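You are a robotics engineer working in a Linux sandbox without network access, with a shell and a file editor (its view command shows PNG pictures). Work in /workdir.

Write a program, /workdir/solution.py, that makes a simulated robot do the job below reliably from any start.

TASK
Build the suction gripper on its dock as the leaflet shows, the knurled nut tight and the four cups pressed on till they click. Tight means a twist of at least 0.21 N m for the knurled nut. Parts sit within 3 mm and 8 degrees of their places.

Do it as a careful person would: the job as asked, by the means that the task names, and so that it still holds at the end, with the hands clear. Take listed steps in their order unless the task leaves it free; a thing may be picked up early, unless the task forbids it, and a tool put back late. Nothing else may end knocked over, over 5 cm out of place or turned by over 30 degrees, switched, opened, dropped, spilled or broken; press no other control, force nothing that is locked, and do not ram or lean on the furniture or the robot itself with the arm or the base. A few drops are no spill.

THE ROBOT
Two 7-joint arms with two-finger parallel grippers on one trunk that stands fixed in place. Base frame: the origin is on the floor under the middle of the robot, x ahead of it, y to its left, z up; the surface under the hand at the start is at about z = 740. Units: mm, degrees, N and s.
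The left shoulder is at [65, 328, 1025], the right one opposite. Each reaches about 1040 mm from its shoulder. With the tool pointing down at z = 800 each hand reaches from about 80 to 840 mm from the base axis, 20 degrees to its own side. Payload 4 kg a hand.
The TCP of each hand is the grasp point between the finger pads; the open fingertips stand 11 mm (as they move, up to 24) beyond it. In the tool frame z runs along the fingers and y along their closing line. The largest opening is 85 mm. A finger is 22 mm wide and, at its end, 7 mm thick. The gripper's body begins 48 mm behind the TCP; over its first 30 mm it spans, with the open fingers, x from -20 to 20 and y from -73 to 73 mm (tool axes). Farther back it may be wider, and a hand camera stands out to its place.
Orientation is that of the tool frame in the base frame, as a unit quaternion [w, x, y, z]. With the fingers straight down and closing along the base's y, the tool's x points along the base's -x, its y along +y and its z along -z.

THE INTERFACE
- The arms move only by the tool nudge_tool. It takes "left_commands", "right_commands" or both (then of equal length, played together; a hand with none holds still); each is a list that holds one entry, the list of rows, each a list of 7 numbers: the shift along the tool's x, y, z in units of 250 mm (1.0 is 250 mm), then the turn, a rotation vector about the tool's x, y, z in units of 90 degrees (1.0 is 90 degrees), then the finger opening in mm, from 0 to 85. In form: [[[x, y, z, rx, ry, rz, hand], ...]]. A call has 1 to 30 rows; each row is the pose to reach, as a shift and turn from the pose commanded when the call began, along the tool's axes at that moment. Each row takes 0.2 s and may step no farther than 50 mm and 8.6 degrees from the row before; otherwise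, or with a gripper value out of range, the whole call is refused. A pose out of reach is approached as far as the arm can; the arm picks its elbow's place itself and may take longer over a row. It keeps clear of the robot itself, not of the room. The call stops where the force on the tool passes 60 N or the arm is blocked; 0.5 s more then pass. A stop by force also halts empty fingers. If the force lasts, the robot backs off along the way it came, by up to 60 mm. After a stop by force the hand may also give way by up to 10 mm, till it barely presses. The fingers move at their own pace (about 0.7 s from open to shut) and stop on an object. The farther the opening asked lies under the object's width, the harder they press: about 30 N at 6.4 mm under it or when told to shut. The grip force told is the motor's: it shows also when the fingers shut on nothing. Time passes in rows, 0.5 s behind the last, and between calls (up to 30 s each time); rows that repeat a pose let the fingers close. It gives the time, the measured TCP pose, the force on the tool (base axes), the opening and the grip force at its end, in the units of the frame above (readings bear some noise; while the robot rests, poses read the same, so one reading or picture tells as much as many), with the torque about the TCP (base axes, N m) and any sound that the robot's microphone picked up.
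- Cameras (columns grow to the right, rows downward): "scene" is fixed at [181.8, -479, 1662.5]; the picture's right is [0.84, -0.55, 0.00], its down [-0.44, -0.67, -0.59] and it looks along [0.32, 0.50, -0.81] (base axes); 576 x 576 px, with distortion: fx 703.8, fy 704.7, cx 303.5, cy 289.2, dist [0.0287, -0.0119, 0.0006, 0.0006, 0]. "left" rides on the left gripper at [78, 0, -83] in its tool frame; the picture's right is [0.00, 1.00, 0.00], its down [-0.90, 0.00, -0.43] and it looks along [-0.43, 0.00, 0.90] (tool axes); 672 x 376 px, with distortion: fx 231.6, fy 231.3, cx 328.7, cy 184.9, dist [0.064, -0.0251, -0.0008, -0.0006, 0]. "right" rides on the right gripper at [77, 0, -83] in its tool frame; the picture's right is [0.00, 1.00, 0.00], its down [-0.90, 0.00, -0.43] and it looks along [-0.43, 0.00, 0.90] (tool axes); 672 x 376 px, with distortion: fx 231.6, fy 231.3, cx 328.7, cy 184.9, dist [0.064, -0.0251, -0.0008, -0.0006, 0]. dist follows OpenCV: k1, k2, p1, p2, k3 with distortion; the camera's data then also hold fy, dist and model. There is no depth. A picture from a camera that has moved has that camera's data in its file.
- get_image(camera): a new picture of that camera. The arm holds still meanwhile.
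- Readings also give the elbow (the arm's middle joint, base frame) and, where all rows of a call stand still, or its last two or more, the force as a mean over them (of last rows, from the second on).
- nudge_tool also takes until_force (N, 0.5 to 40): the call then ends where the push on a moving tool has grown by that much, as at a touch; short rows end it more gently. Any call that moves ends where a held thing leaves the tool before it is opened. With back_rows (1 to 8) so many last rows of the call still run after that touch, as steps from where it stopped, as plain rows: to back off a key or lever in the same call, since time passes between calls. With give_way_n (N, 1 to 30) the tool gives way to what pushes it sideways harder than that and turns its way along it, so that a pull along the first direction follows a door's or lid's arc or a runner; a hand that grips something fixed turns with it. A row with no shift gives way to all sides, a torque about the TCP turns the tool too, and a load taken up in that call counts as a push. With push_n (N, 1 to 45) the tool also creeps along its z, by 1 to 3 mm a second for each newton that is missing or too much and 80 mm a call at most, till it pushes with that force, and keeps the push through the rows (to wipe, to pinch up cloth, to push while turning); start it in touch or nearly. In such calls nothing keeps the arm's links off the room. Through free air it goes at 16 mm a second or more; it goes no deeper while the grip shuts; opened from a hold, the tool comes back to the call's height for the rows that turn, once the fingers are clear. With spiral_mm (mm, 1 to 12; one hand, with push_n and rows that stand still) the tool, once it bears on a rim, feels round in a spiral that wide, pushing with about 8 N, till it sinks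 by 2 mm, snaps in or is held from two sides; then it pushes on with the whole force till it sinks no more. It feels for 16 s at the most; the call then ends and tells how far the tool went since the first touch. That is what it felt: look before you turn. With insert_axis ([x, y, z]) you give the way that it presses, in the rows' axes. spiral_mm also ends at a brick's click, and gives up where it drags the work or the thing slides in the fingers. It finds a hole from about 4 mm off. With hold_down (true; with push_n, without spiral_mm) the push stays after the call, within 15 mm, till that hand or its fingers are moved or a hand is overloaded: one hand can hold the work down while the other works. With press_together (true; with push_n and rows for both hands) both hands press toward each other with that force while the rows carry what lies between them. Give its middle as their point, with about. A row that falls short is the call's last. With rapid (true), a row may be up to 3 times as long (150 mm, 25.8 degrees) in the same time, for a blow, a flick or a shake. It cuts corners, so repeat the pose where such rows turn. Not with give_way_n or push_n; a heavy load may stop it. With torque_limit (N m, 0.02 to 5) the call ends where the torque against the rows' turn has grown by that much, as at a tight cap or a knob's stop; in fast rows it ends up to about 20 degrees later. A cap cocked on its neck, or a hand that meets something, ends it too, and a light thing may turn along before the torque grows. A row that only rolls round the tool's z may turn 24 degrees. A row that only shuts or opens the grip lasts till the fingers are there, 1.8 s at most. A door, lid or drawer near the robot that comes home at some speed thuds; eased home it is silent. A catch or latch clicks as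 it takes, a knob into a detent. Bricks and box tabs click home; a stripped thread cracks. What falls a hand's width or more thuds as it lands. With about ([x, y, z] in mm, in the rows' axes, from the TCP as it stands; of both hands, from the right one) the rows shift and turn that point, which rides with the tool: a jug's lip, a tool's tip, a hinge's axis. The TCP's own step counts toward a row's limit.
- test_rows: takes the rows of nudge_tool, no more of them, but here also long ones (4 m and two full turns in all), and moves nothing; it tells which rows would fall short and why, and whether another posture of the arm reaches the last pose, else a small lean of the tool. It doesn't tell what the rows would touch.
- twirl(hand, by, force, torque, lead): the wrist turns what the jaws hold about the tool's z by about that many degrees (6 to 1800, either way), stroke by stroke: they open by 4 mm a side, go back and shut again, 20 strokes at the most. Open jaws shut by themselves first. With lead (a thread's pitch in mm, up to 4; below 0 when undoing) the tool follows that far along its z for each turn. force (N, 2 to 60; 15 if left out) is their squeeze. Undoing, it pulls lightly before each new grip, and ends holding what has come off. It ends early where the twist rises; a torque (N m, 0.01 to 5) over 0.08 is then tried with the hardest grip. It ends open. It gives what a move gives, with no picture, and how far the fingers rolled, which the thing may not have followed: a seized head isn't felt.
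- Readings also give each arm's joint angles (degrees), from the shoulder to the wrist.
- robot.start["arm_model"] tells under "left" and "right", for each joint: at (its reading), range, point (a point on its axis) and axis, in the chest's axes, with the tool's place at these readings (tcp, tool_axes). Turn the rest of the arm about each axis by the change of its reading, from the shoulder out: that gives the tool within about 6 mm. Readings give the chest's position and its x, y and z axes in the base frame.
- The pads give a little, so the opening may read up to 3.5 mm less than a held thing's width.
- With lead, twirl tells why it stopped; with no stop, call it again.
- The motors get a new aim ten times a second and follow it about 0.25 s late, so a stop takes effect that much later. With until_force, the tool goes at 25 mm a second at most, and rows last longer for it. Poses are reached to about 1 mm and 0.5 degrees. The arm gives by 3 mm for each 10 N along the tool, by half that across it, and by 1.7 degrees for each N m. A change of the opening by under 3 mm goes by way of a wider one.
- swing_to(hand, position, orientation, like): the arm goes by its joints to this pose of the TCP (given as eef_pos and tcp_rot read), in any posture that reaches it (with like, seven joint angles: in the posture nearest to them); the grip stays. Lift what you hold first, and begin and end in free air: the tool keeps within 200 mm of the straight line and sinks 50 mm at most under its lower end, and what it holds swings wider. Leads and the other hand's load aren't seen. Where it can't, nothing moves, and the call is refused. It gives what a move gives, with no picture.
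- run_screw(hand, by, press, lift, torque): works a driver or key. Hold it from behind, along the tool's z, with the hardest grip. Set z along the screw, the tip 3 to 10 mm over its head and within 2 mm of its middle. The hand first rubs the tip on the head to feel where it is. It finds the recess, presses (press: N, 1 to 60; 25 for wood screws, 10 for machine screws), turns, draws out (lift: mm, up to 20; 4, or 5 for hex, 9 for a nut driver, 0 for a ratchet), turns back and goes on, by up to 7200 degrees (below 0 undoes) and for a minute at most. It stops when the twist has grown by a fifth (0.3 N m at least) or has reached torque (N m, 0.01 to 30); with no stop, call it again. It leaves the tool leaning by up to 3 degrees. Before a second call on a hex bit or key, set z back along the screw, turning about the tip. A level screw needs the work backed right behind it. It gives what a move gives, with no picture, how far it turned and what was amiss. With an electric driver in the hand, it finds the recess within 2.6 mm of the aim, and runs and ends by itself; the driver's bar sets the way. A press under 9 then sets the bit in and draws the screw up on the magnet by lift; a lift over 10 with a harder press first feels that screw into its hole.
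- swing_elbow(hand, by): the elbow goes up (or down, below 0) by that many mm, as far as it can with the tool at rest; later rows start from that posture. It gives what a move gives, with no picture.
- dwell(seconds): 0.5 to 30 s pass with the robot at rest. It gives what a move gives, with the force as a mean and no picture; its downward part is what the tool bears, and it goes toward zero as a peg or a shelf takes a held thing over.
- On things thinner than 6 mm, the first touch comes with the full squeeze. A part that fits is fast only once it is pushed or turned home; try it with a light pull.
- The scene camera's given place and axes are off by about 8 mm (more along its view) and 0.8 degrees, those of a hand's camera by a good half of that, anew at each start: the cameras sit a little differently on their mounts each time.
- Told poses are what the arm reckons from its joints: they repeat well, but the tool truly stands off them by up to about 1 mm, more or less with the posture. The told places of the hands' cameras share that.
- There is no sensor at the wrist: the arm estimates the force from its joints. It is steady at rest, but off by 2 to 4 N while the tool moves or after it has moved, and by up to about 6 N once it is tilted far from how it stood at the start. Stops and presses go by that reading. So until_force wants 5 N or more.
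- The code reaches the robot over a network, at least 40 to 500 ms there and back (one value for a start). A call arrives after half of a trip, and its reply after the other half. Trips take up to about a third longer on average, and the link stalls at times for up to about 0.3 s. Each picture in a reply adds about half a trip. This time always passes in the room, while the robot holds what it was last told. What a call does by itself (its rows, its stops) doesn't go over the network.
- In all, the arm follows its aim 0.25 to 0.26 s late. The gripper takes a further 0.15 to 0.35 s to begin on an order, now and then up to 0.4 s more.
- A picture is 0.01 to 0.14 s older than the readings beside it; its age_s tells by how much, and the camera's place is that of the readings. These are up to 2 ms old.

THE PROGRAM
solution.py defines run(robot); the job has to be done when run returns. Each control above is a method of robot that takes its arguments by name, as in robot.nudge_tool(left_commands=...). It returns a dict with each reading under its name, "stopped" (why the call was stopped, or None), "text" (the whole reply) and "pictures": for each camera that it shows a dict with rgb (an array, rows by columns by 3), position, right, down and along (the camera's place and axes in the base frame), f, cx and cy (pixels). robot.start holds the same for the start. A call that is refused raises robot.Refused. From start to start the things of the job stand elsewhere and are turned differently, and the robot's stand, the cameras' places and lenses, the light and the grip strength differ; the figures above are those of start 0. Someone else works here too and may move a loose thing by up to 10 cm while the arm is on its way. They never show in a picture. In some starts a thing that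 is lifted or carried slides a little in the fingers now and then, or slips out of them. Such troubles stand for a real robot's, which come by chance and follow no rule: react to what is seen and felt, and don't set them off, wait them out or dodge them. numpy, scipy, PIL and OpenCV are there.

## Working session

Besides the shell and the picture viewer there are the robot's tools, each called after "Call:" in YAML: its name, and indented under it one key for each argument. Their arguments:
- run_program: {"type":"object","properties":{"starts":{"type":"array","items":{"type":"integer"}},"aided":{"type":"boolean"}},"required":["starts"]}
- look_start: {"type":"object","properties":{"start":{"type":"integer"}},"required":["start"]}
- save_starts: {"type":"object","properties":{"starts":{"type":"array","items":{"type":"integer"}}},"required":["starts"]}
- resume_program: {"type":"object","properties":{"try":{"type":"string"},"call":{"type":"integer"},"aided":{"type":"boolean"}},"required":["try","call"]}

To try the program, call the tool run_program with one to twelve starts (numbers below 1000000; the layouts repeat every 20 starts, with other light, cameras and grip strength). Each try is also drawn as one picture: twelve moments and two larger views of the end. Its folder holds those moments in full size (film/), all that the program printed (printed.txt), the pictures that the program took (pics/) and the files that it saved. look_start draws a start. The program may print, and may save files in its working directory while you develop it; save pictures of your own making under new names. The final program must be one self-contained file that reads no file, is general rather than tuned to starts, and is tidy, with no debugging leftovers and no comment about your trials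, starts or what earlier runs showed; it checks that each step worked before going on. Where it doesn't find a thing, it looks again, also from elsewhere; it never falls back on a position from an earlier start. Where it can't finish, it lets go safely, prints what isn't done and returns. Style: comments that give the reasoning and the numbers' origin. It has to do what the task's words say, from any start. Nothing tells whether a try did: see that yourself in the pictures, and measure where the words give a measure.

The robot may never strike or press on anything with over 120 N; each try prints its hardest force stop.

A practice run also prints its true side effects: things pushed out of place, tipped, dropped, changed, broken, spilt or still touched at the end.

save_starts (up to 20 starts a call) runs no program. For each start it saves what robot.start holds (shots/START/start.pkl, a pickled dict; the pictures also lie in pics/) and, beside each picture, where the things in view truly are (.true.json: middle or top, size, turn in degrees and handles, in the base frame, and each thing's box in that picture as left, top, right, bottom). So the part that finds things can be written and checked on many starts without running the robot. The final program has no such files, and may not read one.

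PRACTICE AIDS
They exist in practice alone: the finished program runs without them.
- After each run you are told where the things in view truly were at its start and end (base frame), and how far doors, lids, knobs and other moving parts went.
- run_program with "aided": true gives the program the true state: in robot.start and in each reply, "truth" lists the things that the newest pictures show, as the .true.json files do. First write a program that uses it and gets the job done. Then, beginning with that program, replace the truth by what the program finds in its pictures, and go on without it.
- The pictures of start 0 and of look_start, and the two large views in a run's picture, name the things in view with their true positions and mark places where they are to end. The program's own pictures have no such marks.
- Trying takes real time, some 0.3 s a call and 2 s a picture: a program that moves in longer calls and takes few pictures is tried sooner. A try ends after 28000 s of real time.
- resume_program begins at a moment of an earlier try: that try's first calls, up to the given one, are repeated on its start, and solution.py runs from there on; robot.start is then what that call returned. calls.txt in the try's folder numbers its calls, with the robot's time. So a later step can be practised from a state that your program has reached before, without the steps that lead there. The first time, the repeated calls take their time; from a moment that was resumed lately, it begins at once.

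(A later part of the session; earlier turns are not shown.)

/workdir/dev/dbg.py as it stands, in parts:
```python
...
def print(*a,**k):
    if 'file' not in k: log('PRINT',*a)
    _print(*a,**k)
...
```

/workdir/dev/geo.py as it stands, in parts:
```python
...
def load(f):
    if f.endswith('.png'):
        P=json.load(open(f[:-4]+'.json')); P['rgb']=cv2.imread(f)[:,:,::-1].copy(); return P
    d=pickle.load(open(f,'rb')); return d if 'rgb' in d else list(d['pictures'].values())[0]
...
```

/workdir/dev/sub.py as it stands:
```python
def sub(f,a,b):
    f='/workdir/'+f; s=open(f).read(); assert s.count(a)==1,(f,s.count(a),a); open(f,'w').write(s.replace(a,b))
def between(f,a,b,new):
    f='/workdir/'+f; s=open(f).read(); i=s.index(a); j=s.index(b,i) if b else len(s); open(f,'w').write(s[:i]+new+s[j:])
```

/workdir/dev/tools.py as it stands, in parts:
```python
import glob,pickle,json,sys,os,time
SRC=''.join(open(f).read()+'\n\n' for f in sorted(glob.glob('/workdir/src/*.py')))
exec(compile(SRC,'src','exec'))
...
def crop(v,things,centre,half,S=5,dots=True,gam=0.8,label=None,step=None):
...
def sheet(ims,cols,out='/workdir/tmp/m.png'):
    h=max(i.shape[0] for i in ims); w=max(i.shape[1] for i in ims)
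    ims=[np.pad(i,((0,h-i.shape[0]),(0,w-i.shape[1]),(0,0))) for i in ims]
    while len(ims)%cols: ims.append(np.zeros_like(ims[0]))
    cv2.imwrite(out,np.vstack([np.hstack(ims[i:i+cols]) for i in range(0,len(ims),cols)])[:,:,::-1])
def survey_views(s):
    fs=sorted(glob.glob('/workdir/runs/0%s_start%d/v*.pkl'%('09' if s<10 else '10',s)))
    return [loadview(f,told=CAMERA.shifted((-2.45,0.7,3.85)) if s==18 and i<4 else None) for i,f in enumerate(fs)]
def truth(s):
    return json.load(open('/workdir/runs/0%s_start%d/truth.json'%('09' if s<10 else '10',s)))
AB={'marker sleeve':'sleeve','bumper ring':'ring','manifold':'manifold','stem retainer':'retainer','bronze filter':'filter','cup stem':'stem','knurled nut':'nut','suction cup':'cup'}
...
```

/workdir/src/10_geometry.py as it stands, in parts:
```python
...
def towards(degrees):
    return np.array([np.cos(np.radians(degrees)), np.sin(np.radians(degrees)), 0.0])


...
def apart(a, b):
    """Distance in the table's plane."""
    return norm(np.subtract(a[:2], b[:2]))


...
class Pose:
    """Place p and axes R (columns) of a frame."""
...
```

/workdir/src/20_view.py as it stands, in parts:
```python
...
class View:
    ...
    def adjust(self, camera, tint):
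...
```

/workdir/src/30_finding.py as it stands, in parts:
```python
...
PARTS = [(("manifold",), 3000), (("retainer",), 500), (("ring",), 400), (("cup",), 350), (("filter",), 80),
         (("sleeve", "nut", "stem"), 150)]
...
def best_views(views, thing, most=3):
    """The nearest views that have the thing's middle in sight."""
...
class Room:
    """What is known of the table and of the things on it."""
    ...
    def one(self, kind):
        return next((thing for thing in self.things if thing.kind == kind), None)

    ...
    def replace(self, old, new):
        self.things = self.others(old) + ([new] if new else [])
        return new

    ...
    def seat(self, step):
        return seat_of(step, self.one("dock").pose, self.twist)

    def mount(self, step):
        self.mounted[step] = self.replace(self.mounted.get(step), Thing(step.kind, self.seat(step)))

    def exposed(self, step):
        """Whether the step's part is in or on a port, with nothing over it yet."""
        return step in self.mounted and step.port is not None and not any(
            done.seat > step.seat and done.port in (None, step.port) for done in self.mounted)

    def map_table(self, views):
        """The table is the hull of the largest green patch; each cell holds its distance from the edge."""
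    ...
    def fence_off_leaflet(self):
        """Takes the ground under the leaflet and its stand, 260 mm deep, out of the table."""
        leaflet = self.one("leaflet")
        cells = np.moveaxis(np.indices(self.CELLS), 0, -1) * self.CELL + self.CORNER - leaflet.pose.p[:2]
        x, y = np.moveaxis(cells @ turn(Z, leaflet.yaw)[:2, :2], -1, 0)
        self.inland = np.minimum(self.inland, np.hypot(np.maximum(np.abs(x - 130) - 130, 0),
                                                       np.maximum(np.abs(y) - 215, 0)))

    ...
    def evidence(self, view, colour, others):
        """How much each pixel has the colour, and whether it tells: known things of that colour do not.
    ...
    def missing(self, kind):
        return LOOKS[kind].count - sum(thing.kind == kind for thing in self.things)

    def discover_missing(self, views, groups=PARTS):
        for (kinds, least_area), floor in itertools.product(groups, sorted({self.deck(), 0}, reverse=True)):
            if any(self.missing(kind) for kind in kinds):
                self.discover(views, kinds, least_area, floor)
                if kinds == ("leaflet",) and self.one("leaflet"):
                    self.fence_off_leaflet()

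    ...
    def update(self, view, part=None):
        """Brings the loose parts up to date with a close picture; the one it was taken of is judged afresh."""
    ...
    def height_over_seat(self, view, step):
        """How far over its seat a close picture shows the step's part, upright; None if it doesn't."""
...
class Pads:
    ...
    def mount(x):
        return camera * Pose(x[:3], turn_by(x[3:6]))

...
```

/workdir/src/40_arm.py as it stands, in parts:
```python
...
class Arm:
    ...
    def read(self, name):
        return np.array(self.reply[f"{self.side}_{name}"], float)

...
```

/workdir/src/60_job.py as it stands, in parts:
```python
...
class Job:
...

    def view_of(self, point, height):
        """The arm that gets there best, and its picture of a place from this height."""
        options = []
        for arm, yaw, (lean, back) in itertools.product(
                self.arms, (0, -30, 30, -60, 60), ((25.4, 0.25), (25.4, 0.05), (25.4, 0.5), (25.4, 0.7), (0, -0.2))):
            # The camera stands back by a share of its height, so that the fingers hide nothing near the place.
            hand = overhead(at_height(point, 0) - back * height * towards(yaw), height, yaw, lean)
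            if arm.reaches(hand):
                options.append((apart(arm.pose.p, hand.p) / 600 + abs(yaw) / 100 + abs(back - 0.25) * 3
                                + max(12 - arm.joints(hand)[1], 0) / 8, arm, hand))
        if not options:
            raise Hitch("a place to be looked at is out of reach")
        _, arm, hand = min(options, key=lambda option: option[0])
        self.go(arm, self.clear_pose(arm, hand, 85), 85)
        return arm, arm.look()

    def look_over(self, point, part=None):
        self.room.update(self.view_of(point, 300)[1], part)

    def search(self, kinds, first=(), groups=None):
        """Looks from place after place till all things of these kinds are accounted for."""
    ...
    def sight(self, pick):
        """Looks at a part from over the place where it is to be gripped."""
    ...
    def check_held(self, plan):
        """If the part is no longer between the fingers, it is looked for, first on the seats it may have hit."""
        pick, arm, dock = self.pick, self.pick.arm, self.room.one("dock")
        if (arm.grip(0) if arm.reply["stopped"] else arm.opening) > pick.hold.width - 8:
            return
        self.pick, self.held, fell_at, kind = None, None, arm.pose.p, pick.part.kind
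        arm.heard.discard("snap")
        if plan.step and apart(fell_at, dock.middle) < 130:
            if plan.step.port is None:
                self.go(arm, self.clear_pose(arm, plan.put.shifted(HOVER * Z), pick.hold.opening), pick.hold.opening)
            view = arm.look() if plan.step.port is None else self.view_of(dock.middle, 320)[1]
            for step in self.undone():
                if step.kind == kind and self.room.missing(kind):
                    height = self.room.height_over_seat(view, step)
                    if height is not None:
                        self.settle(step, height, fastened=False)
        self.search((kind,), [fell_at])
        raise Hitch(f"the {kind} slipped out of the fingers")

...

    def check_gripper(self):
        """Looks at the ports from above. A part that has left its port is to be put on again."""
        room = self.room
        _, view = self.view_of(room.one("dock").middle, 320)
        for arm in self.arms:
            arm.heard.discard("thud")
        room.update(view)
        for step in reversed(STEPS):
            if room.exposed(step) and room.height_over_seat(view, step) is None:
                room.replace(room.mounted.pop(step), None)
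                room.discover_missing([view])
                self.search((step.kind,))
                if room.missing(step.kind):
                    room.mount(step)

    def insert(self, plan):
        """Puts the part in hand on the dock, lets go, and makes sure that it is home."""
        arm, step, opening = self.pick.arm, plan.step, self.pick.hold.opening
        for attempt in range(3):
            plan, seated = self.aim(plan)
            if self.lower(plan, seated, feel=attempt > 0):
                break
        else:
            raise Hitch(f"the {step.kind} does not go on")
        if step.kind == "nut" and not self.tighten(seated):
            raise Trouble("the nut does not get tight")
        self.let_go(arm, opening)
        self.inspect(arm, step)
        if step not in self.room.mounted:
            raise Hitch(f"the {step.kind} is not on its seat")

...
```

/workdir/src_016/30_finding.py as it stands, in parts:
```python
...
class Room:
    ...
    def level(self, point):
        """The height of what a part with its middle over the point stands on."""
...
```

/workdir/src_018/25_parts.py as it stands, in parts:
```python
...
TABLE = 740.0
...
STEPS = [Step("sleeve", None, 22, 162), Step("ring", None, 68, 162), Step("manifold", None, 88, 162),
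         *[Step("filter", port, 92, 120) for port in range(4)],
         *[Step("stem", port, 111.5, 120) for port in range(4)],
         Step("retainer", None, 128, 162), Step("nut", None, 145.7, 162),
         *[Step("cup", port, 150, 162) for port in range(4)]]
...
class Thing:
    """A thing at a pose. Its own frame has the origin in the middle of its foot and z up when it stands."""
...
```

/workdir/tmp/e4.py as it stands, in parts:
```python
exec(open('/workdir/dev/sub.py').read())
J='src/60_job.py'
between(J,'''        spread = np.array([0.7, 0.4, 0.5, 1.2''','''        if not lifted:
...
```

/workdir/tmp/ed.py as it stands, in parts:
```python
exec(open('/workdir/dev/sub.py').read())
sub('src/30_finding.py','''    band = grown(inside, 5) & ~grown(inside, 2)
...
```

View /workdir/tmp/m.png

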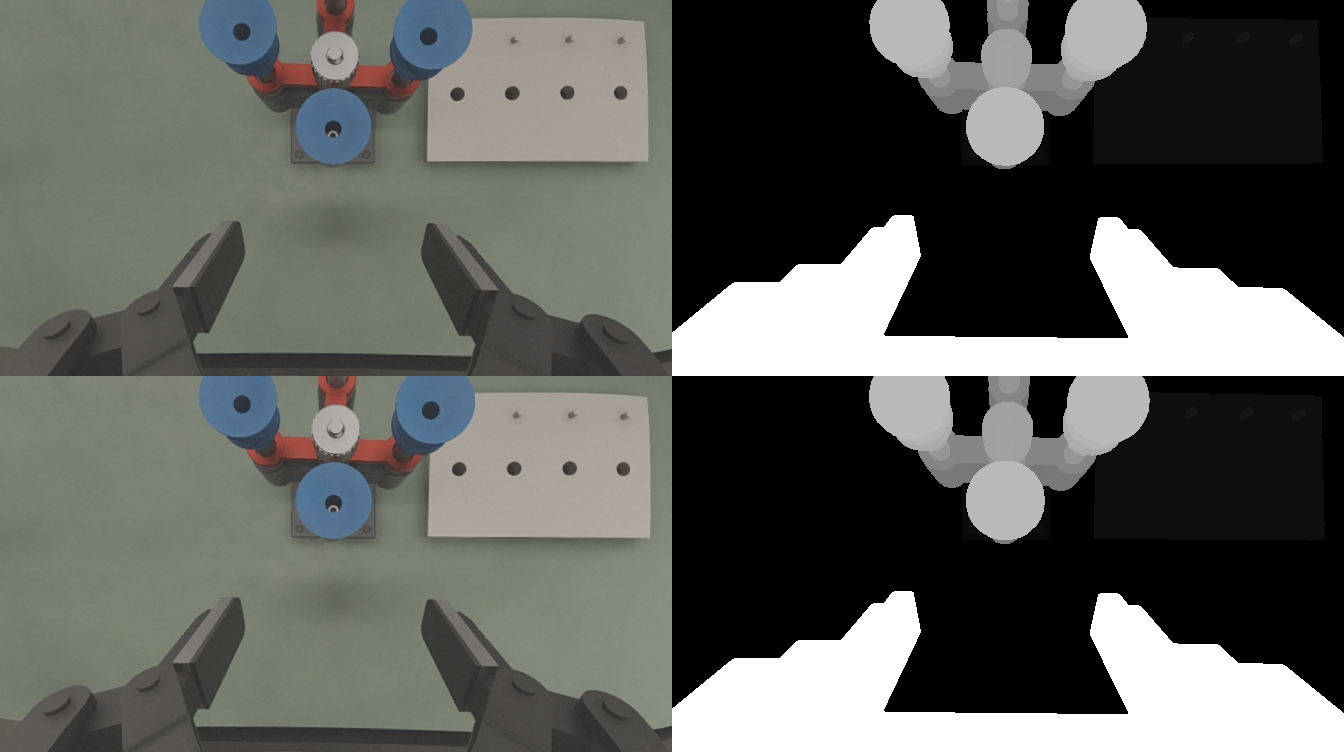

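```bash
cd /workdir && cat src/40_arm.py src/15_hand.py; grep -n "def overhead" -A14 src/*.py; grep -n "class Terrain" -A45 src/50_planning.py
```

```text
# ---------------------------------------------------------------- the arms

UPPER_ARM, FOREARM, WRIST_TO_TCP = 420.8, 314.3, 309.4  # from robot.start["arm_model"]
JOINT_SIGNS = {"left": np.array([-1, 1, 1, 1, 1, 1, 1]), "right": np.array([1, 1, -1, 1, -1, 1, -1])}
CRUISE = TABLE + 230  # a TCP this high carries any part over the rod
FELL_SHORT = "the pose is out of reach"


class Hitch(Exception):
    """Something went otherwise than planned, and the step has to be tried afresh."""


class Trouble(Exception):
    """Something that the program has no answer to."""


def pointing(yaw, lean=0.0):
    """Tool axes with the fingers down and the camera's side towards the heading yaw.

    A lean above 0 swings the hand's body away from that side, so that the camera rises.
    """
    return turn(Z, yaw) @ turn(Y, -lean) @ np.diag([1.0, -1.0, -1.0])


def yaw_and_lean(hand):
    return heading(hand.R[:, 1]) + 90, float(np.degrees(np.arcsin(hand.R[2, 0])))


def overhead(point, height, yaw=0.0, lean=25.4):
    """The hand's pose with its camera over the point, this high over the table; at 25.4 it looks straight down."""
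    R = pointing(yaw, lean)
    return Pose(at_height(point, TABLE + height) - R @ CAMERA.p, R)


class Arm:
    def __init__(self, robot, side):
        self.robot, self.side, self.reply = robot, side, robot.start
        self.sign = 1 if side == "left" else -1
        self.shoulder = np.array(robot.start["chest position"]) + at_height(
            robot.start["arm_model"][side]["point"][0], 0)
        self.offset = np.zeros(3)
        self.pose, self.gap = self.measured(), 85.0
        self.camera = self.told_camera = CAMERA
        self.tint = np.zeros(2)
        self.park = overhead((490, self.sign * 540), 380, lean=0)
        self.barred, self.heard = [], set()  # poses that did not work; sounds of late

    def call(self, control, **arguments):
        """Calls a control that moves the arm and notes the sounds that it tells of."""
        self.reply = control(**arguments)
        self.heard.update((self.reply.get("heard") or "").split(", "))
        return self.reply

    def read(self, name):
        return np.array(self.reply[f"{self.side}_{name}"], float)

    def measured(self):
        w, x, y, z = self.read("tcp_rot")
        return Pose(self.read("eef_pos") + self.offset, Rotation.from_quat([x, y, z, w]).as_matrix())

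    @property
    def opening(self):
        return float(self.read("finger_gap"))

    def joints(self, pose):
        """Joint angles for a pose with the elbow up (the links' 12 mm offsets left out), or None."""
        wrist = pose.p - WRIST_TO_TCP * pose.axis - self.shoulder
        far = norm(wrist)
        if not 260 < far < UPPER_ARM + FOREARM - 8:
            return None
        azimuth = heading(wrist)
        shoulder = np.degrees(np.arccos(wrist[2] / far)
                              - np.arccos((UPPER_ARM ** 2 - FOREARM ** 2 + far ** 2) / (2 * UPPER_ARM * far)))
        elbow = np.degrees(np.arccos((far ** 2 - UPPER_ARM ** 2 - FOREARM ** 2) / (2 * UPPER_ARM * FOREARM)))
        m = (turn(Z, azimuth) @ turn(Y, shoulder + elbow)).T @ pose.R * [-1, -1, 1]
        return np.array([azimuth, shoulder, 0, elbow, heading(m[:, 2]), np.degrees(np.arccos(m[2, 2])),
                         heading((-m[2, 0], m[2, 1]))])

    def reaches(self, pose, spare=10):
        """Whether the pose is in reach with some degrees to spare, clear of the trunk and the parked arm."""
        j, wrist = self.joints(pose), pose.p - WRIST_TO_TCP * pose.axis
        return (j is not None and abs(j[4]) < 130 - spare and 5 + spare < j[5] < 117 - spare / 2
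                and abs(j[6]) < 175 - spare and abs(j[0]) < 100 and wrist[0] > 290 - 0.8 * min(abs(wrist[1]), 200)
                and min(self.sign * wrist[1], self.sign * pose.p[1]) > -240
                and not any(apart(pose.p, bar.p) < 30 and norm(turn_between(pose.R, bar.R)) < 25
                            for bar in self.barred))

    def between(self, start, goal):
        """The way from start to goal as a function of 0..1, turning the way round that the wrist allows."""
        roll = wrap(yaw_and_lean(goal)[0] - yaw_and_lean(start)[0])
        a, b = self.joints(start), self.joints(goal)
        if a is not None and b is not None and norm(goal.p - start.p) + abs(roll) > 30:
            roll += 360 * round(((b[0] - b[6]) - (a[0] - a[6]) - roll) / 360)
        rest = turn_between(start.R, turn(Z, -roll) @ goal.R)
        return lambda s: Pose(start.p + s * (goal.p - start.p), turn(Z, s * roll) @ start.R @ turn_by(s * rest))

    def steps(self, start, goal, pace):
        """Poses for the rows from start to goal, speeding up and slowing down over about two rows."""
        way = self.between(start, goal)
        turned = sum(norm(turn_between(way(s).R, way(s + 0.25).R)) for s in (0, 0.25, 0.5, 0.75))
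        rows = max(norm(goal.p - start.p) / pace, turned / 8.0)
        sizes = np.ones(max(1, int(np.ceil(rows))))
        if norm(goal.p - start.p) > 25:
            sizes = np.r_[0.5, np.ones(int(np.ceil(max(rows - 1, 0)))), 0.5, 0.2]
        return [way(s) for s in np.cumsum(sizes) / sizes.sum()]

    def move(self, *goals, pace=45.0, rest=0, gap=None, **options):
        """Goes through the goals in straight lines; pace is in mm a row. Returns why it stopped, or None."""
        self.gap = self.gap if gap is None else float(np.clip(gap, 0, 85))
        poses, last = [], self.pose
        for goal in goals:
            poses += self.steps(last, goal, pace)
            last = goal
        poses += [last] * rest
        while poses:
            rows = []
            for pose in poses[:30]:
                turned = turn_between(self.pose.R, pose.R)
                if norm(turned) > 165:
                    break
                rows.append([*(self.pose.local(pose.p) / 250).tolist(), *(turned / 90).tolist(), self.gap])
            self.call(self.robot.nudge_tool, **{f"{self.side}_commands": [rows]}, **options)
            self.pose, poses = poses[len(rows) - 1], poses[len(rows):]
            stopped, now = self.reply["stopped"], self.measured()
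            if not stopped and not options and "short" in self.reply["text"]:
                stopped = FELL_SHORT
            if stopped or "push_n" in options:
                self.pose = now
            if stopped:
                return stopped
        return None

    def grip(self, gap):
        self.move(rest=1, gap=gap)
        return self.opening

    def swing(self, goal):
        """Goes by the joints, into the posture with the elbow up."""
        x, y, z, w = Rotation.from_matrix(goal.R).as_quat().tolist()
        self.call(self.robot.swing_to, hand=self.side, position=(goal.p - self.offset).tolist(),
                  orientation=[w, x, y, z], like=(self.joints(goal) * JOINT_SIGNS[self.side]).tolist())
        self.pose = self.measured()

    @property
    def twisted(self):
        """Near the shoulder's axis the arm can slip into a posture from which it soon runs into a joint's end."""
        joints, upright = self.read("joint angles"), self.joints(self.pose)
        return abs(joints[2]) > 100 or (joints[1] < -10 and upright is not None and upright[1] > 5)

    def untwist(self):
        self.move(Pose(at_height(self.pose.p, max(self.pose.p[2], self.park.p[2])), self.pose.R))
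        self.swing(self.park)

    def raise_elbow(self):
        """The elbow sinks sideways little by little, and the reach is reckoned with it up."""
        if abs(self.read("joint angles")[2]) > 20:
            self.call(self.robot.swing_elbow, hand=self.side, by=300)
            self.pose = self.measured()

    def picture(self):
        return self.robot.get_image(camera=self.side)["pictures"][self.side]

    def view(self, picture):
        """A picture also tells where the hand is, more finely than the readings do."""
        hand = told_pose(picture) * self.told_camera.inverse()
        return View(picture, hand, self.opening, self.camera, self.tint)

    def look(self):
        view = self.view(self.picture())
        self.offset, self.pose = self.offset + view.hand.p - self.measured().p, view.hand
        return view

    def sweep(self, poses):
        """Views from these poses. Their readings' mean also gives the camera's told place in the hand."""
        pictures, mounts = [], []
        for pose in poses:
            self.swing(pose)
            pictures.append(self.picture())
            mounts.append(self.measured().inverse() * told_pose(pictures[-1]))
        self.camera = self.told_camera = Pose(np.mean([mount.p for mount in mounts], 0),
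                                              Rotation.from_matrix([mount.R for mount in mounts]).mean().as_matrix())
        return [self.view(picture) for picture in pictures]
# ---------------------------------------------------------------- the hand's shape

# The camera's place in the tool's frame as the robot is described; the survey finds where it truly sits.
CAMERA = Pose((77, 0, -82.2), np.array([[0, -0.903, -0.4295], [1, 0, 0], [0, -0.4295, 0.903]]))


def fingertips(gap):
    """How far the tips stand beyond the TCP: 11 mm when open; they swing on 57.5 mm links."""
    return float(11 + np.sqrt(57.5 ** 2 - (min(gap, 85) / 2 - 5.5) ** 2) - 44)


def finger_boxes(gap):
    """The two fingers from the tips back to the knuckles, as boxes in the tool's frame."""
    half, tip = gap / 2, fingertips(gap)
    boxes = []
    for wide, thick, back, front in ((11, 7.5, 38, 0), (9, 14, 38, 6), (19, 17, 62, 37), (15, 34, 80, 40)):
        boxes.append(((-wide, half, tip - back), (wide, half + thick, tip - front)))
        boxes.append(((-wide, -half - thick, tip - back), (wide, -half, tip - front)))
    return boxes


def hand_boxes(gap):
    """The whole hand as boxes, sized from pictures: fingers, links, body, wrist, a box on its back, the cameras."""
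    near, far = max(56, gap / 2 + 20), max(68, gap / 2 + 32)
    return np.array(finger_boxes(gap) + [
        ((-15, gap / 2, -50), (15, near, -32)), ((-15, -near, -50), (15, -gap / 2, -32)),
        ((-20, -far, -104), (20, far, -48)), ((-38, -40, -190), (38, 40, -104)),
        ((-46, -46, -350), (46, 46, -190)), ((-57, -21, -122), (-29, 21, -84)),
        ((63, -25, -118), (92, 25, -84)), ((38, -25, -128), (101, 25, -98)),
        ((38, -46, -178), (85, 46, -135))], float)
src/40_arm.py:29:def overhead(point, height, yaw=0.0, lean=25.4):
src/40_arm.py-30-    """The hand's pose with its camera over the point, this high over the table; at 25.4 it looks straight down."""
src/40_arm.py-31-    R = pointing(yaw, lean)
src/40_arm.py-32-    return Pose(at_height(point, TABLE + height) - R @ CAMERA.p, R)
src/40_arm.py-33-
src/40_arm.py-34-
src/40_arm.py-35-class Arm:
src/40_arm.py-36-    def __init__(self, robot, side):
src/40_arm.py-37-        self.robot, self.side, self.reply = robot, side, robot.start
src/40_arm.py-38-        self.sign = 1 if side == "left" else -1
src/40_arm.py-39-        self.shoulder = np.array(robot.start["chest position"]) + at_height(
src/40_arm.py-40-            robot.start["arm_model"][side]["point"][0], 0)
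src/40_arm.py-41-        self.offset = np.zeros(3)
src/40_arm.py-42-        self.pose, self.gap = self.measured(), 85.0
src/40_arm.py-43-        self.camera = self.told_camera = CAMERA
33:class Terrain:
34-    """The height of the things over each square millimetre of the table."""
35-
36-    def __init__(self, things):
37-        self.maps = {0: np.zeros(np.multiply(Room.CELLS, int(Room.CELL)), np.uint8)}
38-        hulls = [hull for thing in things if thing.kind != "leaflet" for hull in thing.hulls]
39-        for leaflet in (thing for thing in things if thing.kind == "leaflet"):
40-            hulls += [leaflet.pose(Block((0, -215, z), (2, 215, z + 5)).corners) for z in range(0, 305, 5)]
41-        for hull in sorted(hulls, key=lambda hull: hull[:, 2].max()):
42-            outline = cv2.convexHull(np.int32((hull[:, 1::-1] - Room.CORNER[::-1]) * 16))
43-            cv2.fillConvexPoly(self.maps[0], outline, int(min(round(hull[:, 2].max() - TABLE), 255)), shift=4)
44-
45-    def rise(self, points, margin):
46-        """How far the points have to rise to have headroom over all that lies within the margin beside them."""
47-        if margin not in self.maps:
48-            self.maps[margin] = cv2.dilate(self.maps[0], disc(margin))
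49-        heights = self.maps[margin]
50-        row, column = (points[:, :2] - (Room.CORNER - 0.5)).astype(int).T
51-        below = heights.take(row * heights.shape[1] + column, mode="clip")
52-        return float((below - points[:, 2]).max()) + TABLE + HEADROOM
53-
54-    def fit(self, points, most_rise=0.0):
55-        """The cost of coming straight down to the points or a little short of them, and how far short."""
56-        options = []
57-        for margin, cost in reversed(MARGINS.items()):
58-            rise = max(self.rise(points, margin), 0)
59-            if rise > most_rise + 0.01:
60-                break
61-            options.append((cost + 0.08 * rise, rise))
62-        return min(options, default=(np.inf, 0))
63-
64-
65-# ---------------------------------------------------------------- ways to hold a part
66-
67-# Stretches of a part's axis beside which the pads can bear: from, to, the width there, and the opening that
68-# passes over the part with about 5 mm a side. The crosses are taken at the hub, between their arms.
69-ZONES = {"sleeve": [(0, 46, 50, 60)], "ring": [(0, 18.7, 54, 64)], "manifold": [(2, 31, 52.8, 66)],
70-         "filter": [(0, 18, 16, 26)], "stem": [(16, 38, 14, 25), (8, 16, 23.2, 33)],
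71-         "retainer": [(5, 17.5, 28.2, 39)], "nut": [(0, 14.6, 31, 41)],
72-         "cup": [(30, 35.5, 41, 50), (17, 24.8, 36.4, 50)]}
73-# How far over its seat a part may be let go: the palm meets the rod, or the fingers the manifold, before the
74-# part is home, and it slides down the column or the port from there. The nut is held only till its thread starts.
75-SLIDES = {"sleeve": 42, "ring": 24, "filter": 22, "nut": 9}
76-
77-Hold = namedtuple("Hold", "part contact width opening cost")  # part: its pose in the hand
78-# way_out: from the grasp to where the hand hovers. rough: the part may turn as the fingers shut on it.
```

```bash
cd /workdir && for d in runs/019_* runs/026_*; do echo $d $(grep -A2 -E " CHECK" $d/log.txt | grep look | sed -E 's/.*(v[0-9]+) (left|right) (\[[^]]*\]).*/\1 \2 \3/' | tr '\n' ';'); done; cat dev/reg.py
```

```text
runs/019_start20 v022 left [389.52 93.8 953. ];v052 left [389.33 93.27 952.13];v069 right [374.22 150.79 952.98];v094 right [374.14 150.98 953.57];
runs/019_start28 v051 right [387.79 -6.75 952.67];v068 right [388.64 -6.07 953.07];v093 right [387.58 -5.97 952.98];
runs/019_start34 v047 right [389.29 -6.65 952.49];v064 left [388.72 -5.79 952.28];v097 right [388.87 -7.1 952.83];
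runs/019_start35 v068 left [523.36 150.25 954.23];v085 right [523.65 149.64 952.1 ];v118 left [522.19 150.29 953.2 ];
runs/026_start41 v017 right [472.18 -49.58 951.91];v050 right [472.45 -49.58 952.75];v067 right [471.28 -50.37 952.31];v093 right [472. -50.54 952.3 ];v097 right [472.58 -50.88 952.64];v110 right [472.11 -50.25 952.8 ];
runs/026_start42 v040 right [387.11 7.69 952.32];v057 right [386.76 8.12 953.04];v060 left [386.82 7.81 952.53];v085 right [387.57 8.17 952.69];
runs/026_start43 v017 left [388.84 42.93 953.36];v042 right [373.69 100.46 952.34];v059 right [374.26 100. 952.69];v072 left [390.13 43.53 953.6 ];v097 right [374.17 101.31 952.55];v115 right [373.63 100.99 951.86];v128 left [389.64 44.86 952.32];
runs/026_start44 v043 right [436.89 -56.79 953.57];v069 right [437.08 -57.41 953.31];v106 right [436.54 -56.88 952.68];
runs/026_start45 v047 right [423.8 50.36 953.49];v064 right [424.46 50.23 951.67];v089 right [424.65 48.62 952.32];
runs/026_start46 v047 right [423.33 151.23 953.45];v068 left [436.79 93.36 951.95];v093 left [437.31 92.42 952.13];
runs/026_start47 v042 right [423.18 50.1 952.22];v059 right [423.17 50.51 953.33];v089 right [424. 50.71 953.14];v130 right [426.47 50.54 952.2 ];v167 right [426.74 50.06 952.1 ];v204 right [421.46 50.15 952.93];v241 right [423.44 50.81 951.74];v278 right [426.44 50.42 952.45];v315 right [424.96 49.87 954.02];v352 right [423.8 50.36 953.14];v389 right [426.17 50.28 952.83];
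runs/026_start49 v021 left [423.12 100.44 953. ];v050 right [421.99 98.58 953.11];v067 right [423.1 100.14 952.63];v092 right [422.36 100.24 952.93];
exec(open('/workdir/dev/tools.py').read().replace("exec(compile(SRC","SRC=SRC.replace('[0.6, 0.6, 1]','[%s, %s, 1]'%(sys.argv[1],sys.argv[1])); exec(compile(SRC"))
cal=pickle.load(open('/workdir/tmp/cal.pkl','rb'))
for s in range(20):
    vs=survey_views(s)
    for v in vs: c=cal[s,v.side]; v.adjust(Pose(c[0],c[1]),c[2])
    R=Room(); R.map_table(vs); R.things=[Thing(k,Pose(p,r)) for k,p,r in pickle.load(open('/workdir/tmp/all%d.pkl'%s,'rb')) if k not in('sleeve','nut','stem')]
    if R.one('leaflet'): R.fence_off_leaflet()
    R.discover_missing(vs,PARTS[-1:]); out=[]
    for t in truth(s):
        k=AB[t['name']]; c=np.array(t['centre'])
        if k in('sleeve','nut','stem'):
            o=min((u for u in R.things if u.kind==k),key=lambda u:apart(u.middle,c),default=None)
            if o is None or apart(o.middle,c)>5 or abs(o.pose.tilt-t['tilt'])>20: out.append('%s t%d %s'%(k,t['tilt'],o and 'e%.0f t%.0f m%.2f'%(apart(o.middle,c),o.pose.tilt,o.merit)))
    if out: print(s,out,flush=True)
```

```bash
cd /workdir && cp -r src src_026b && cat > tmp/e.py <<'E'
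exec(open('/workdir/dev/sub.py').read())
f='src/60_job.py'
sub(f,'''    def view_of(self, point, height):
        """The arm that gets there best, and its picture of a place from this height."""''','''    def view_of(self, point, height, level=0):
        """The arm that gets there best, and its picture of a place from this height over a level."""''')
sub(f,"back * height * towards(yaw), height, yaw, lean)","back * height * towards(yaw), level + height, yaw, lean)")
sub(f,'''    def look_over(self, point, part=None):''','''    def view_of_gripper(self, point):
        """A picture of a place on the gripper. From 190 mm over its highest part, all four ports are in sight."""
        return self.view_of(point, 190, max([120] + [part.top - TABLE for part in self.room.mounted.values()]))[1]

    def look_over(self, point, part=None):''')
sub(f,"self.view_of(dock.middle, 320)[1]","self.view_of_gripper(dock.middle)")
between(f,'    def check_gripper(self):','    def insert(self, plan):','''    def check_gripper(self):
        """Looks at the ports from above. A part that a second look misses too is to be put on again."""
        room = self.room
        view = self.view_of_gripper(room.one("dock").middle)
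        for arm in self.arms:
            arm.heard.discard("thud")
        room.update(view)
        for step in reversed(STEPS):
            if not room.exposed(step) or room.height_over_seat(view, step) is not None:
                continue
            second = self.view_of_gripper(room.seat(step).p)
            if room.height_over_seat(second, step) is None:
                room.replace(room.mounted.pop(step), None)
                room.discover_missing([view, second])
                self.search((step.kind,))
                if room.missing(step.kind):
                    room.mount(step)

''')
E
cat dev/sub.py; python3 tmp/e.py; diff src_026b/60_job.py src/60_job.py; (OMP_NUM_THREADS=1 timeout 550 python3 dev/reg.py 0.6)
```

```text
def sub(f,a,b):
    f='/workdir/'+f; s=open(f).read(); assert s.count(a)==1,(f,s.count(a),a); open(f,'w').write(s.replace(a,b))
def between(f,a,b,new):
    f='/workdir/'+f; s=open(f).read(); i=s.index(a); j=s.index(b,i) if b else len(s); open(f,'w').write(s[:i]+new+s[j:])
113,114c113,114
<     def view_of(self, point, height):
<         """The arm that gets there best, and its picture of a place from this height."""
---
>     def view_of(self, point, height, level=0):
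>         """The arm that gets there best, and its picture of a place from this height over a level."""
119c119
<             hand = overhead(at_height(point, 0) - back * height * towards(yaw), height, yaw, lean)
---
>             hand = overhead(at_height(point, 0) - back * height * towards(yaw), level + height, yaw, lean)
128a129,132
>     def view_of_gripper(self, point):
>         """A picture of a place on the gripper. From 190 mm over its highest part, all four ports are in sight."""
>         return self.view_of(point, 190, max([120] + [part.top - TABLE for part in self.room.mounted.values()]))[1]
> 
199c203
<             view = arm.look() if plan.step.port is None else self.view_of(dock.middle, 320)[1]
---
>             view = arm.look() if plan.step.port is None else self.view_of_gripper(dock.middle)
396c400
<         """Looks at the ports from above. A part that has left its port is to be put on again."""
---
>         """Looks at the ports from above. A part that a second look misses too is to be put on again."""
398c402
<         _, view = self.view_of(room.one("dock").middle, 320)
---
>         view = self.view_of_gripper(room.one("dock").middle)
403c407,410
<             if room.exposed(step) and room.height_over_seat(view, step) is None:
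---
>             if not room.exposed(step) or room.height_over_seat(view, step) is not None:
>                 continue
>             second = self.view_of_gripper(room.seat(step).p)
>             if room.height_over_seat(second, step) is None:
405c412
<                 room.discover_missing([view])
---
>                 room.discover_missing([view, second])
4 ['stem t103 e261 t0 m1.18', 'nut t0 e8 t0 m1.06']
9 ['stem t0 e6 t0 m1.15']
12 ['stem t0 e12 t101 m1.04']
16 ['nut t0 e255 t90 m0.90']
19 ['stem t0 e263 t0 m1.15']
```

```bash
cd /workdir && sed -i "s#glob.glob('/workdir/src/\*.py')#glob.glob('/workdir/'+os.environ.get('SRC','src')+'/*.py')#" dev/tools.py && (SRC=src_018 OMP_NUM_THREADS=1 timeout 550 python3 dev/reg.py 0.6); cat dev/build.sh
```

```text
4 ['nut t0 e8 t0 m1.06']
9 ['stem t0 e6 t0 m1.15']
16 ['nut t0 None']
19 ['stem t0 e263 t0 m1.15']
#!/bin/bash
# build.sh [extra dev files]: concatenates src/*.py (and extras) into solution.py
cd /workdir; python3 - "$@" <<'P'
import glob,sys
parts=[open(f).read().strip('\n') for f in sorted(glob.glob('src/*.py'))+sys.argv[1:]]
open('solution.py','w').write('\n\n\n'.join(parts)+'\n')
compile(open('solution.py').read(),'solution.py','exec')
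P
```

```bash
cd /workdir && cat > dev/g2.py <<'E'
exec(open('/workdir/dev/tools.py').read())
cal=pickle.load(open('/workdir/tmp/cal.pkl','rb')); ims=[]
for s in map(int,sys.argv[1:]):
    vs=survey_views(s)
    for v in vs: c=cal[s,v.side]; v.adjust(Pose(c[0],c[1]),c[2])
    R=Room(); R.map_table(vs); R.things=[Thing(k,Pose(p,r)) for k,p,r in pickle.load(open('/workdir/tmp/all%d.pkl'%s,'rb')) if k not in('sleeve','nut','stem')]
    if R.one('leaflet'): R.fence_off_leaflet()
    old=list(R.things); R.missing=lambda k:1
    R.discover_missing(vs,PARTS[-1:])
    tr=[(AB[t['name']],np.array(t['centre']),t['tilt']) for t in truth(s) if AB[t['name']] in('sleeve','nut','stem')]
    for u in R.things:
        if u in old: continue
        k,c,t=min(tr,key=lambda t:apart(t[1],u.middle))
        bad=k!=u.kind or apart(c,u.middle)>5 or abs(t-u.pose.tilt)>20
        print(s,u.kind,u.middle.round(1),'foot %.0f'%(u.foot-740),round(u.pose.tilt),'f%.2f m%.2f'%(u.filled,u.merit),'BAD' if bad else '',(k,c,t) if bad else '')
        if bad:
            for v in best_views(vs,u,2):
                ims.append(crop(v,[(u.solid,u.pose)],u.middle,40,4,label=f'{s} {u.kind} {v.name}'))
                a,t=R.evidence(v,'grey',old); w=copy.copy(v); w.rgb=np.uint8(np.dstack([a*255*t,a*0,80*~t])); ims.append(crop(w,[],u.middle,40,4))
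sheet(ims,4)
E
OMP_NUM_THREADS=1 python3 dev/g2.py 4 12 16 19
```

```text
4 stem [663.9  80.3 765. ] foot 0 0 f0.79 m1.24  
4 stem [ 468.7 -444.4  765. ] foot 0 0 f0.78 m1.18  
4 sleeve [663.7 -54.9 763. ] foot 0 0 f0.76 m1.26  
4 stem [ 722.4 -383.1  750. ] foot 0 104 f0.72 m0.97  
4 stem [313.  -55.5 765. ] foot 0 0 f0.68 m1.02  
4 stem [ 626.7 -240.1  763.5] foot 14 101 f0.65 m0.83 BAD ('stem', array([ 722., -380.,  750.]), 103)
4 nut [772.4  16.7 747.3] foot 0 0 f0.71 m1.06 BAD ('nut', array([774.,   9., 747.]), 0)
4 stem [526.2  33.  772.9] foot 22 107 f0.89 m1.06 BAD ('stem', array([665.,  76., 765.]), 0)
4 stem [553.6 -21.7 771.5] foot 22 103 f0.54 m0.73 BAD ('sleeve', array([663., -53., 763.]), 0)
12 stem [601.4 166.8 771.6] foot 22 103 f0.68 m0.84 BAD ('sleeve', array([622., 234., 763.]), 0)
12 stem [630.6  93.6 759.5] foot 10 101 f0.73 m1.04 BAD ('stem', array([628.,  82., 765.]), 0)
12 stem [457.6  68.5 765. ] foot 0 0 f0.82 m1.30  
12 sleeve [620.1 231.8 763. ] foot 0 0 f0.74 m1.31  
12 stem [551.7 295.6 765. ] foot 0 0 f0.85 m1.28  
12 nut [392.5 285.7 747.3] foot 0 0 f0.96 m1.60  
12 stem [ 583.7 -222.3  765. ] foot 0 0 f0.75 m0.10 BAD ('stem', array([628.,  82., 765.]), 0)
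12 stem [766.6  74.2 765. ] foot 0 0 f0.74 m1.15  
12 nut [561.5 169.  765.4] foot 10 90 f0.66 m0.10 BAD ('sleeve', array([622., 234., 763.]), 0)
16 stem [ 343.4 -157.6  765. ] foot 0 0 f0.54 m0.93  
16 stem [375.4  62.4 765. ] foot 0 0 f0.73 m1.27  
16 sleeve [665.1  46.1 763. ] foot 0 0 f0.66 m1.08  
16 stem [551.8  51.7 765. ] foot 0 0 f0.84 m1.44  
16 nut [515.1 111.2 777.4] foot 22 90 f0.68 m0.90 BAD ('stem', array([555.,  50., 765.]), 0)
16 stem [501.1 -74.8 749.6] foot 0 103 f0.87 m0.10 BAD ('stem', array([555.,  50., 765.]), 0)
16 stem [282.8   5.7 750.4] foot 0 105 f0.48 m0.70 BAD ('nut', array([287.,  -2., 747.]), 0)
16 stem [ 312.6 -302.5  765. ] foot 0 0 f0.54 m1.10  
19 sleeve [637.4 127.5 763. ] foot 0 0 f0.66 m1.32  
19 nut [396.7 103.5 747.3] foot 0 0 f0.82 m1.47  
19 stem [660.4 -75.7 765. ] foot 0 0 f0.65 m1.13  
19 stem [407.4 -37.5 765. ] foot 0 0 f0.65 m1.15  
19 stem [ 740.7 -318.3  765. ] foot 0 0 f0.52 m0.90  
19 stem [513.7  58.7 771.5] foot 22 102 f0.66 m0.85 BAD ('nut', array([398., 106., 747.]), 0)
```

View /workdir/tmp/m.png

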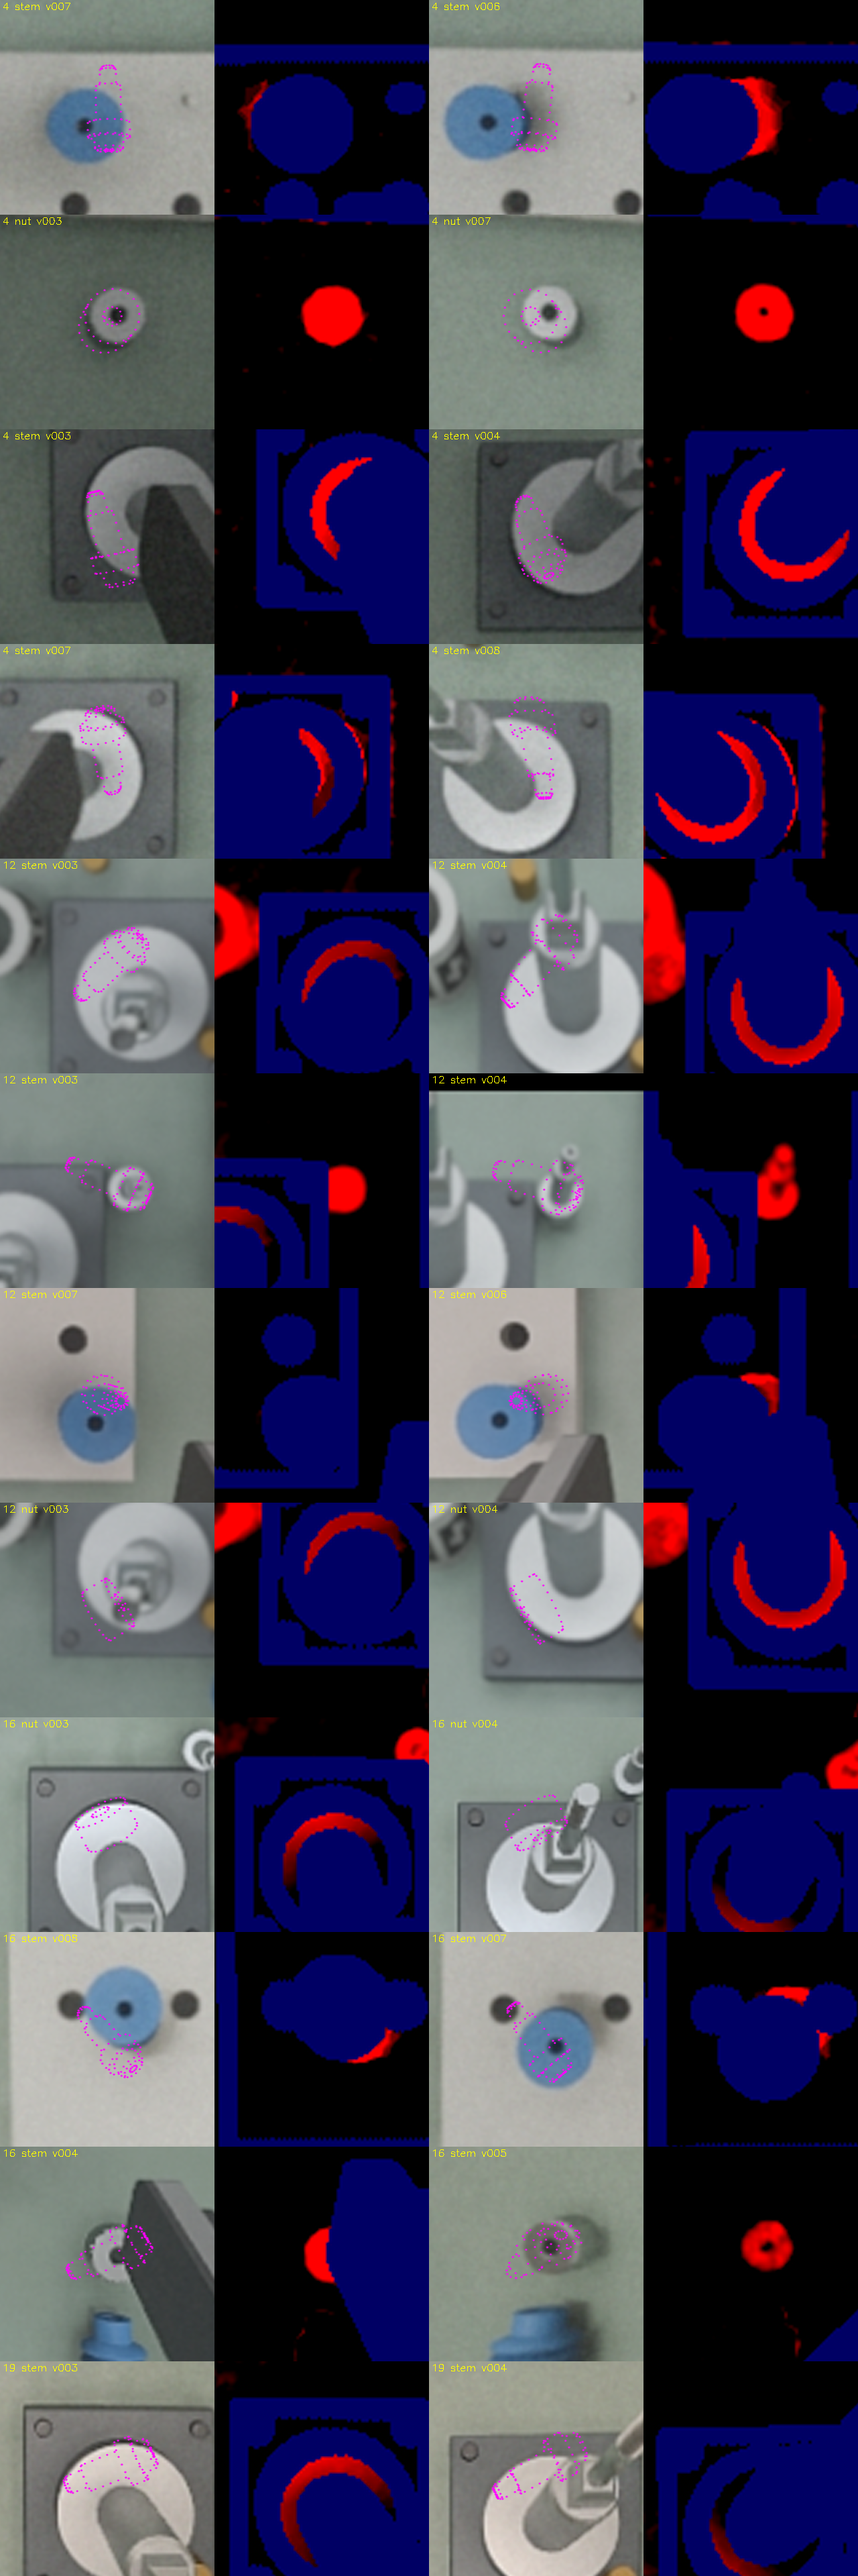

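```bash
cd /workdir && grep -n "look v" runs/026_start47/log.txt | sed -n '70,135p' | awk '{printf "%s %s %s %s %s; ", $4,$5,$6,$7,$8}' | cut -c1-2500; echo; grep -n -E "PRINT|SEARCH" runs/026_start47/log.txt | head -8; grep -n "search(" src/*.py
```

```text
look v070 right [ 409.03; look v071 right [ 430.93; look v072 right [ 446.37; look v073 right [429.75 0.05; look v074 right [444.73 185.27; look v075 left [443.95 535.13; look v076 left [429.96 719.15; look v077 left [276.37 574.66; look v078 left [304.98 195.79; look v079 left [276.58 -94.78; look v080 left [ 287.16; look v081 right [ 275.31; look v082 right [ 280.96; look v083 right [ 639.95; look v084 right [ 640.27; look v085 right [640.04 0.18; look v086 right [654. 184.55; look v087 left [642.11 478.82; look v088 left [641.92 719.92; look v089 right [424. 50.71; look v090 left [677.81 -19.01; look v091 left [675.69 -18.36; look v092 left [482.93 51.08; look v093 left [483.09 50.7; look v094 right [ 445.36; look v095 right [ 446.16; look v096 right [431.08 -0.33; look v097 right [443.46 184.69; look v098 left [444.27 535.11; look v099 left [431.21 719.18; look v100 left [276.41 574.96; look v101 left [304.93 195.97; look v102 left [275.68 -94.65; look v103 left [ 287.47; look v104 right [ 274.82; look v105 right [ 281.25; look v106 right [ 642.16; look v107 right [ 641.02; look v108 right [640.5 -0.55; look v109 right [654.58 185.27; look v110 left [642.41 479.06; look v111 left [641.78 719.79; look v112 right [ 446.27; look v113 right [ 446.94; look v114 right [429.07 -0.46; look v115 right [444.68 185.14; look v116 left [445.44 534.28; look v117 left [430.14 720.36; look v118 left [276.37 575.2; look v119 left [304.52 195.79; look v120 left [274.72 -94.72; look v121 left [ 288.09; look v122 right [ 275.75; look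 v123 right [ 281.51; look v124 right [ 641.22; look v125 right [ 641.09; look v126 right [640.28 -0.28; look v127 right [654.61 185.08; look v128 left [639.06 479.87; look v129 left [640.62 719.97; look v130 right [426.47 50.54; v131 right [ 431.15 -480.48; v132 right [ 445.14 -184.64; v133 right [430.93 -0.28 932.67]; v134 right [445.05 184.55 933.47]; v135 left [445.95 535.21 933.26]; 

154: 358.6 c132 SEARCH ['filter']
158: 362.8 c135 PRINT Trying again: the filter slipped out of the fingers.
279: 603.4 c235 SEARCH ['stem']
305: 713.4 c283 PRINT Trying again: the stem slipped out of the fingers.
333: 759.7 c300 SEARCH ['stem']
360: 871.2 c348 SEARCH ['stem']
389: 984.9 c399 PRINT Trying again: no stem is to be seen where a hand can get at it.
401: 993.2 c402 SEARCH ['stem']
src/60_job.py:93:                self.search(kinds[:1], groups=FIXTURES[2:])
src/60_job.py:111:        self.search(ZONES)
src/60_job.py:136:    def search(self, kinds, first=(), groups=None):
src/60_job.py:209:        self.search((kind,), [fell_at])
src/60_job.py:293:        self.search((kind,), [there.middle])
src/60_job.py:394:            self.search((step.kind,), [self.room.seat(step).p])
src/60_job.py:413:                self.search((step.kind,))
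src/60_job.py:440:                self.search((step.kind,))
src/60_job.py:448:                self.search(ZONES)
```

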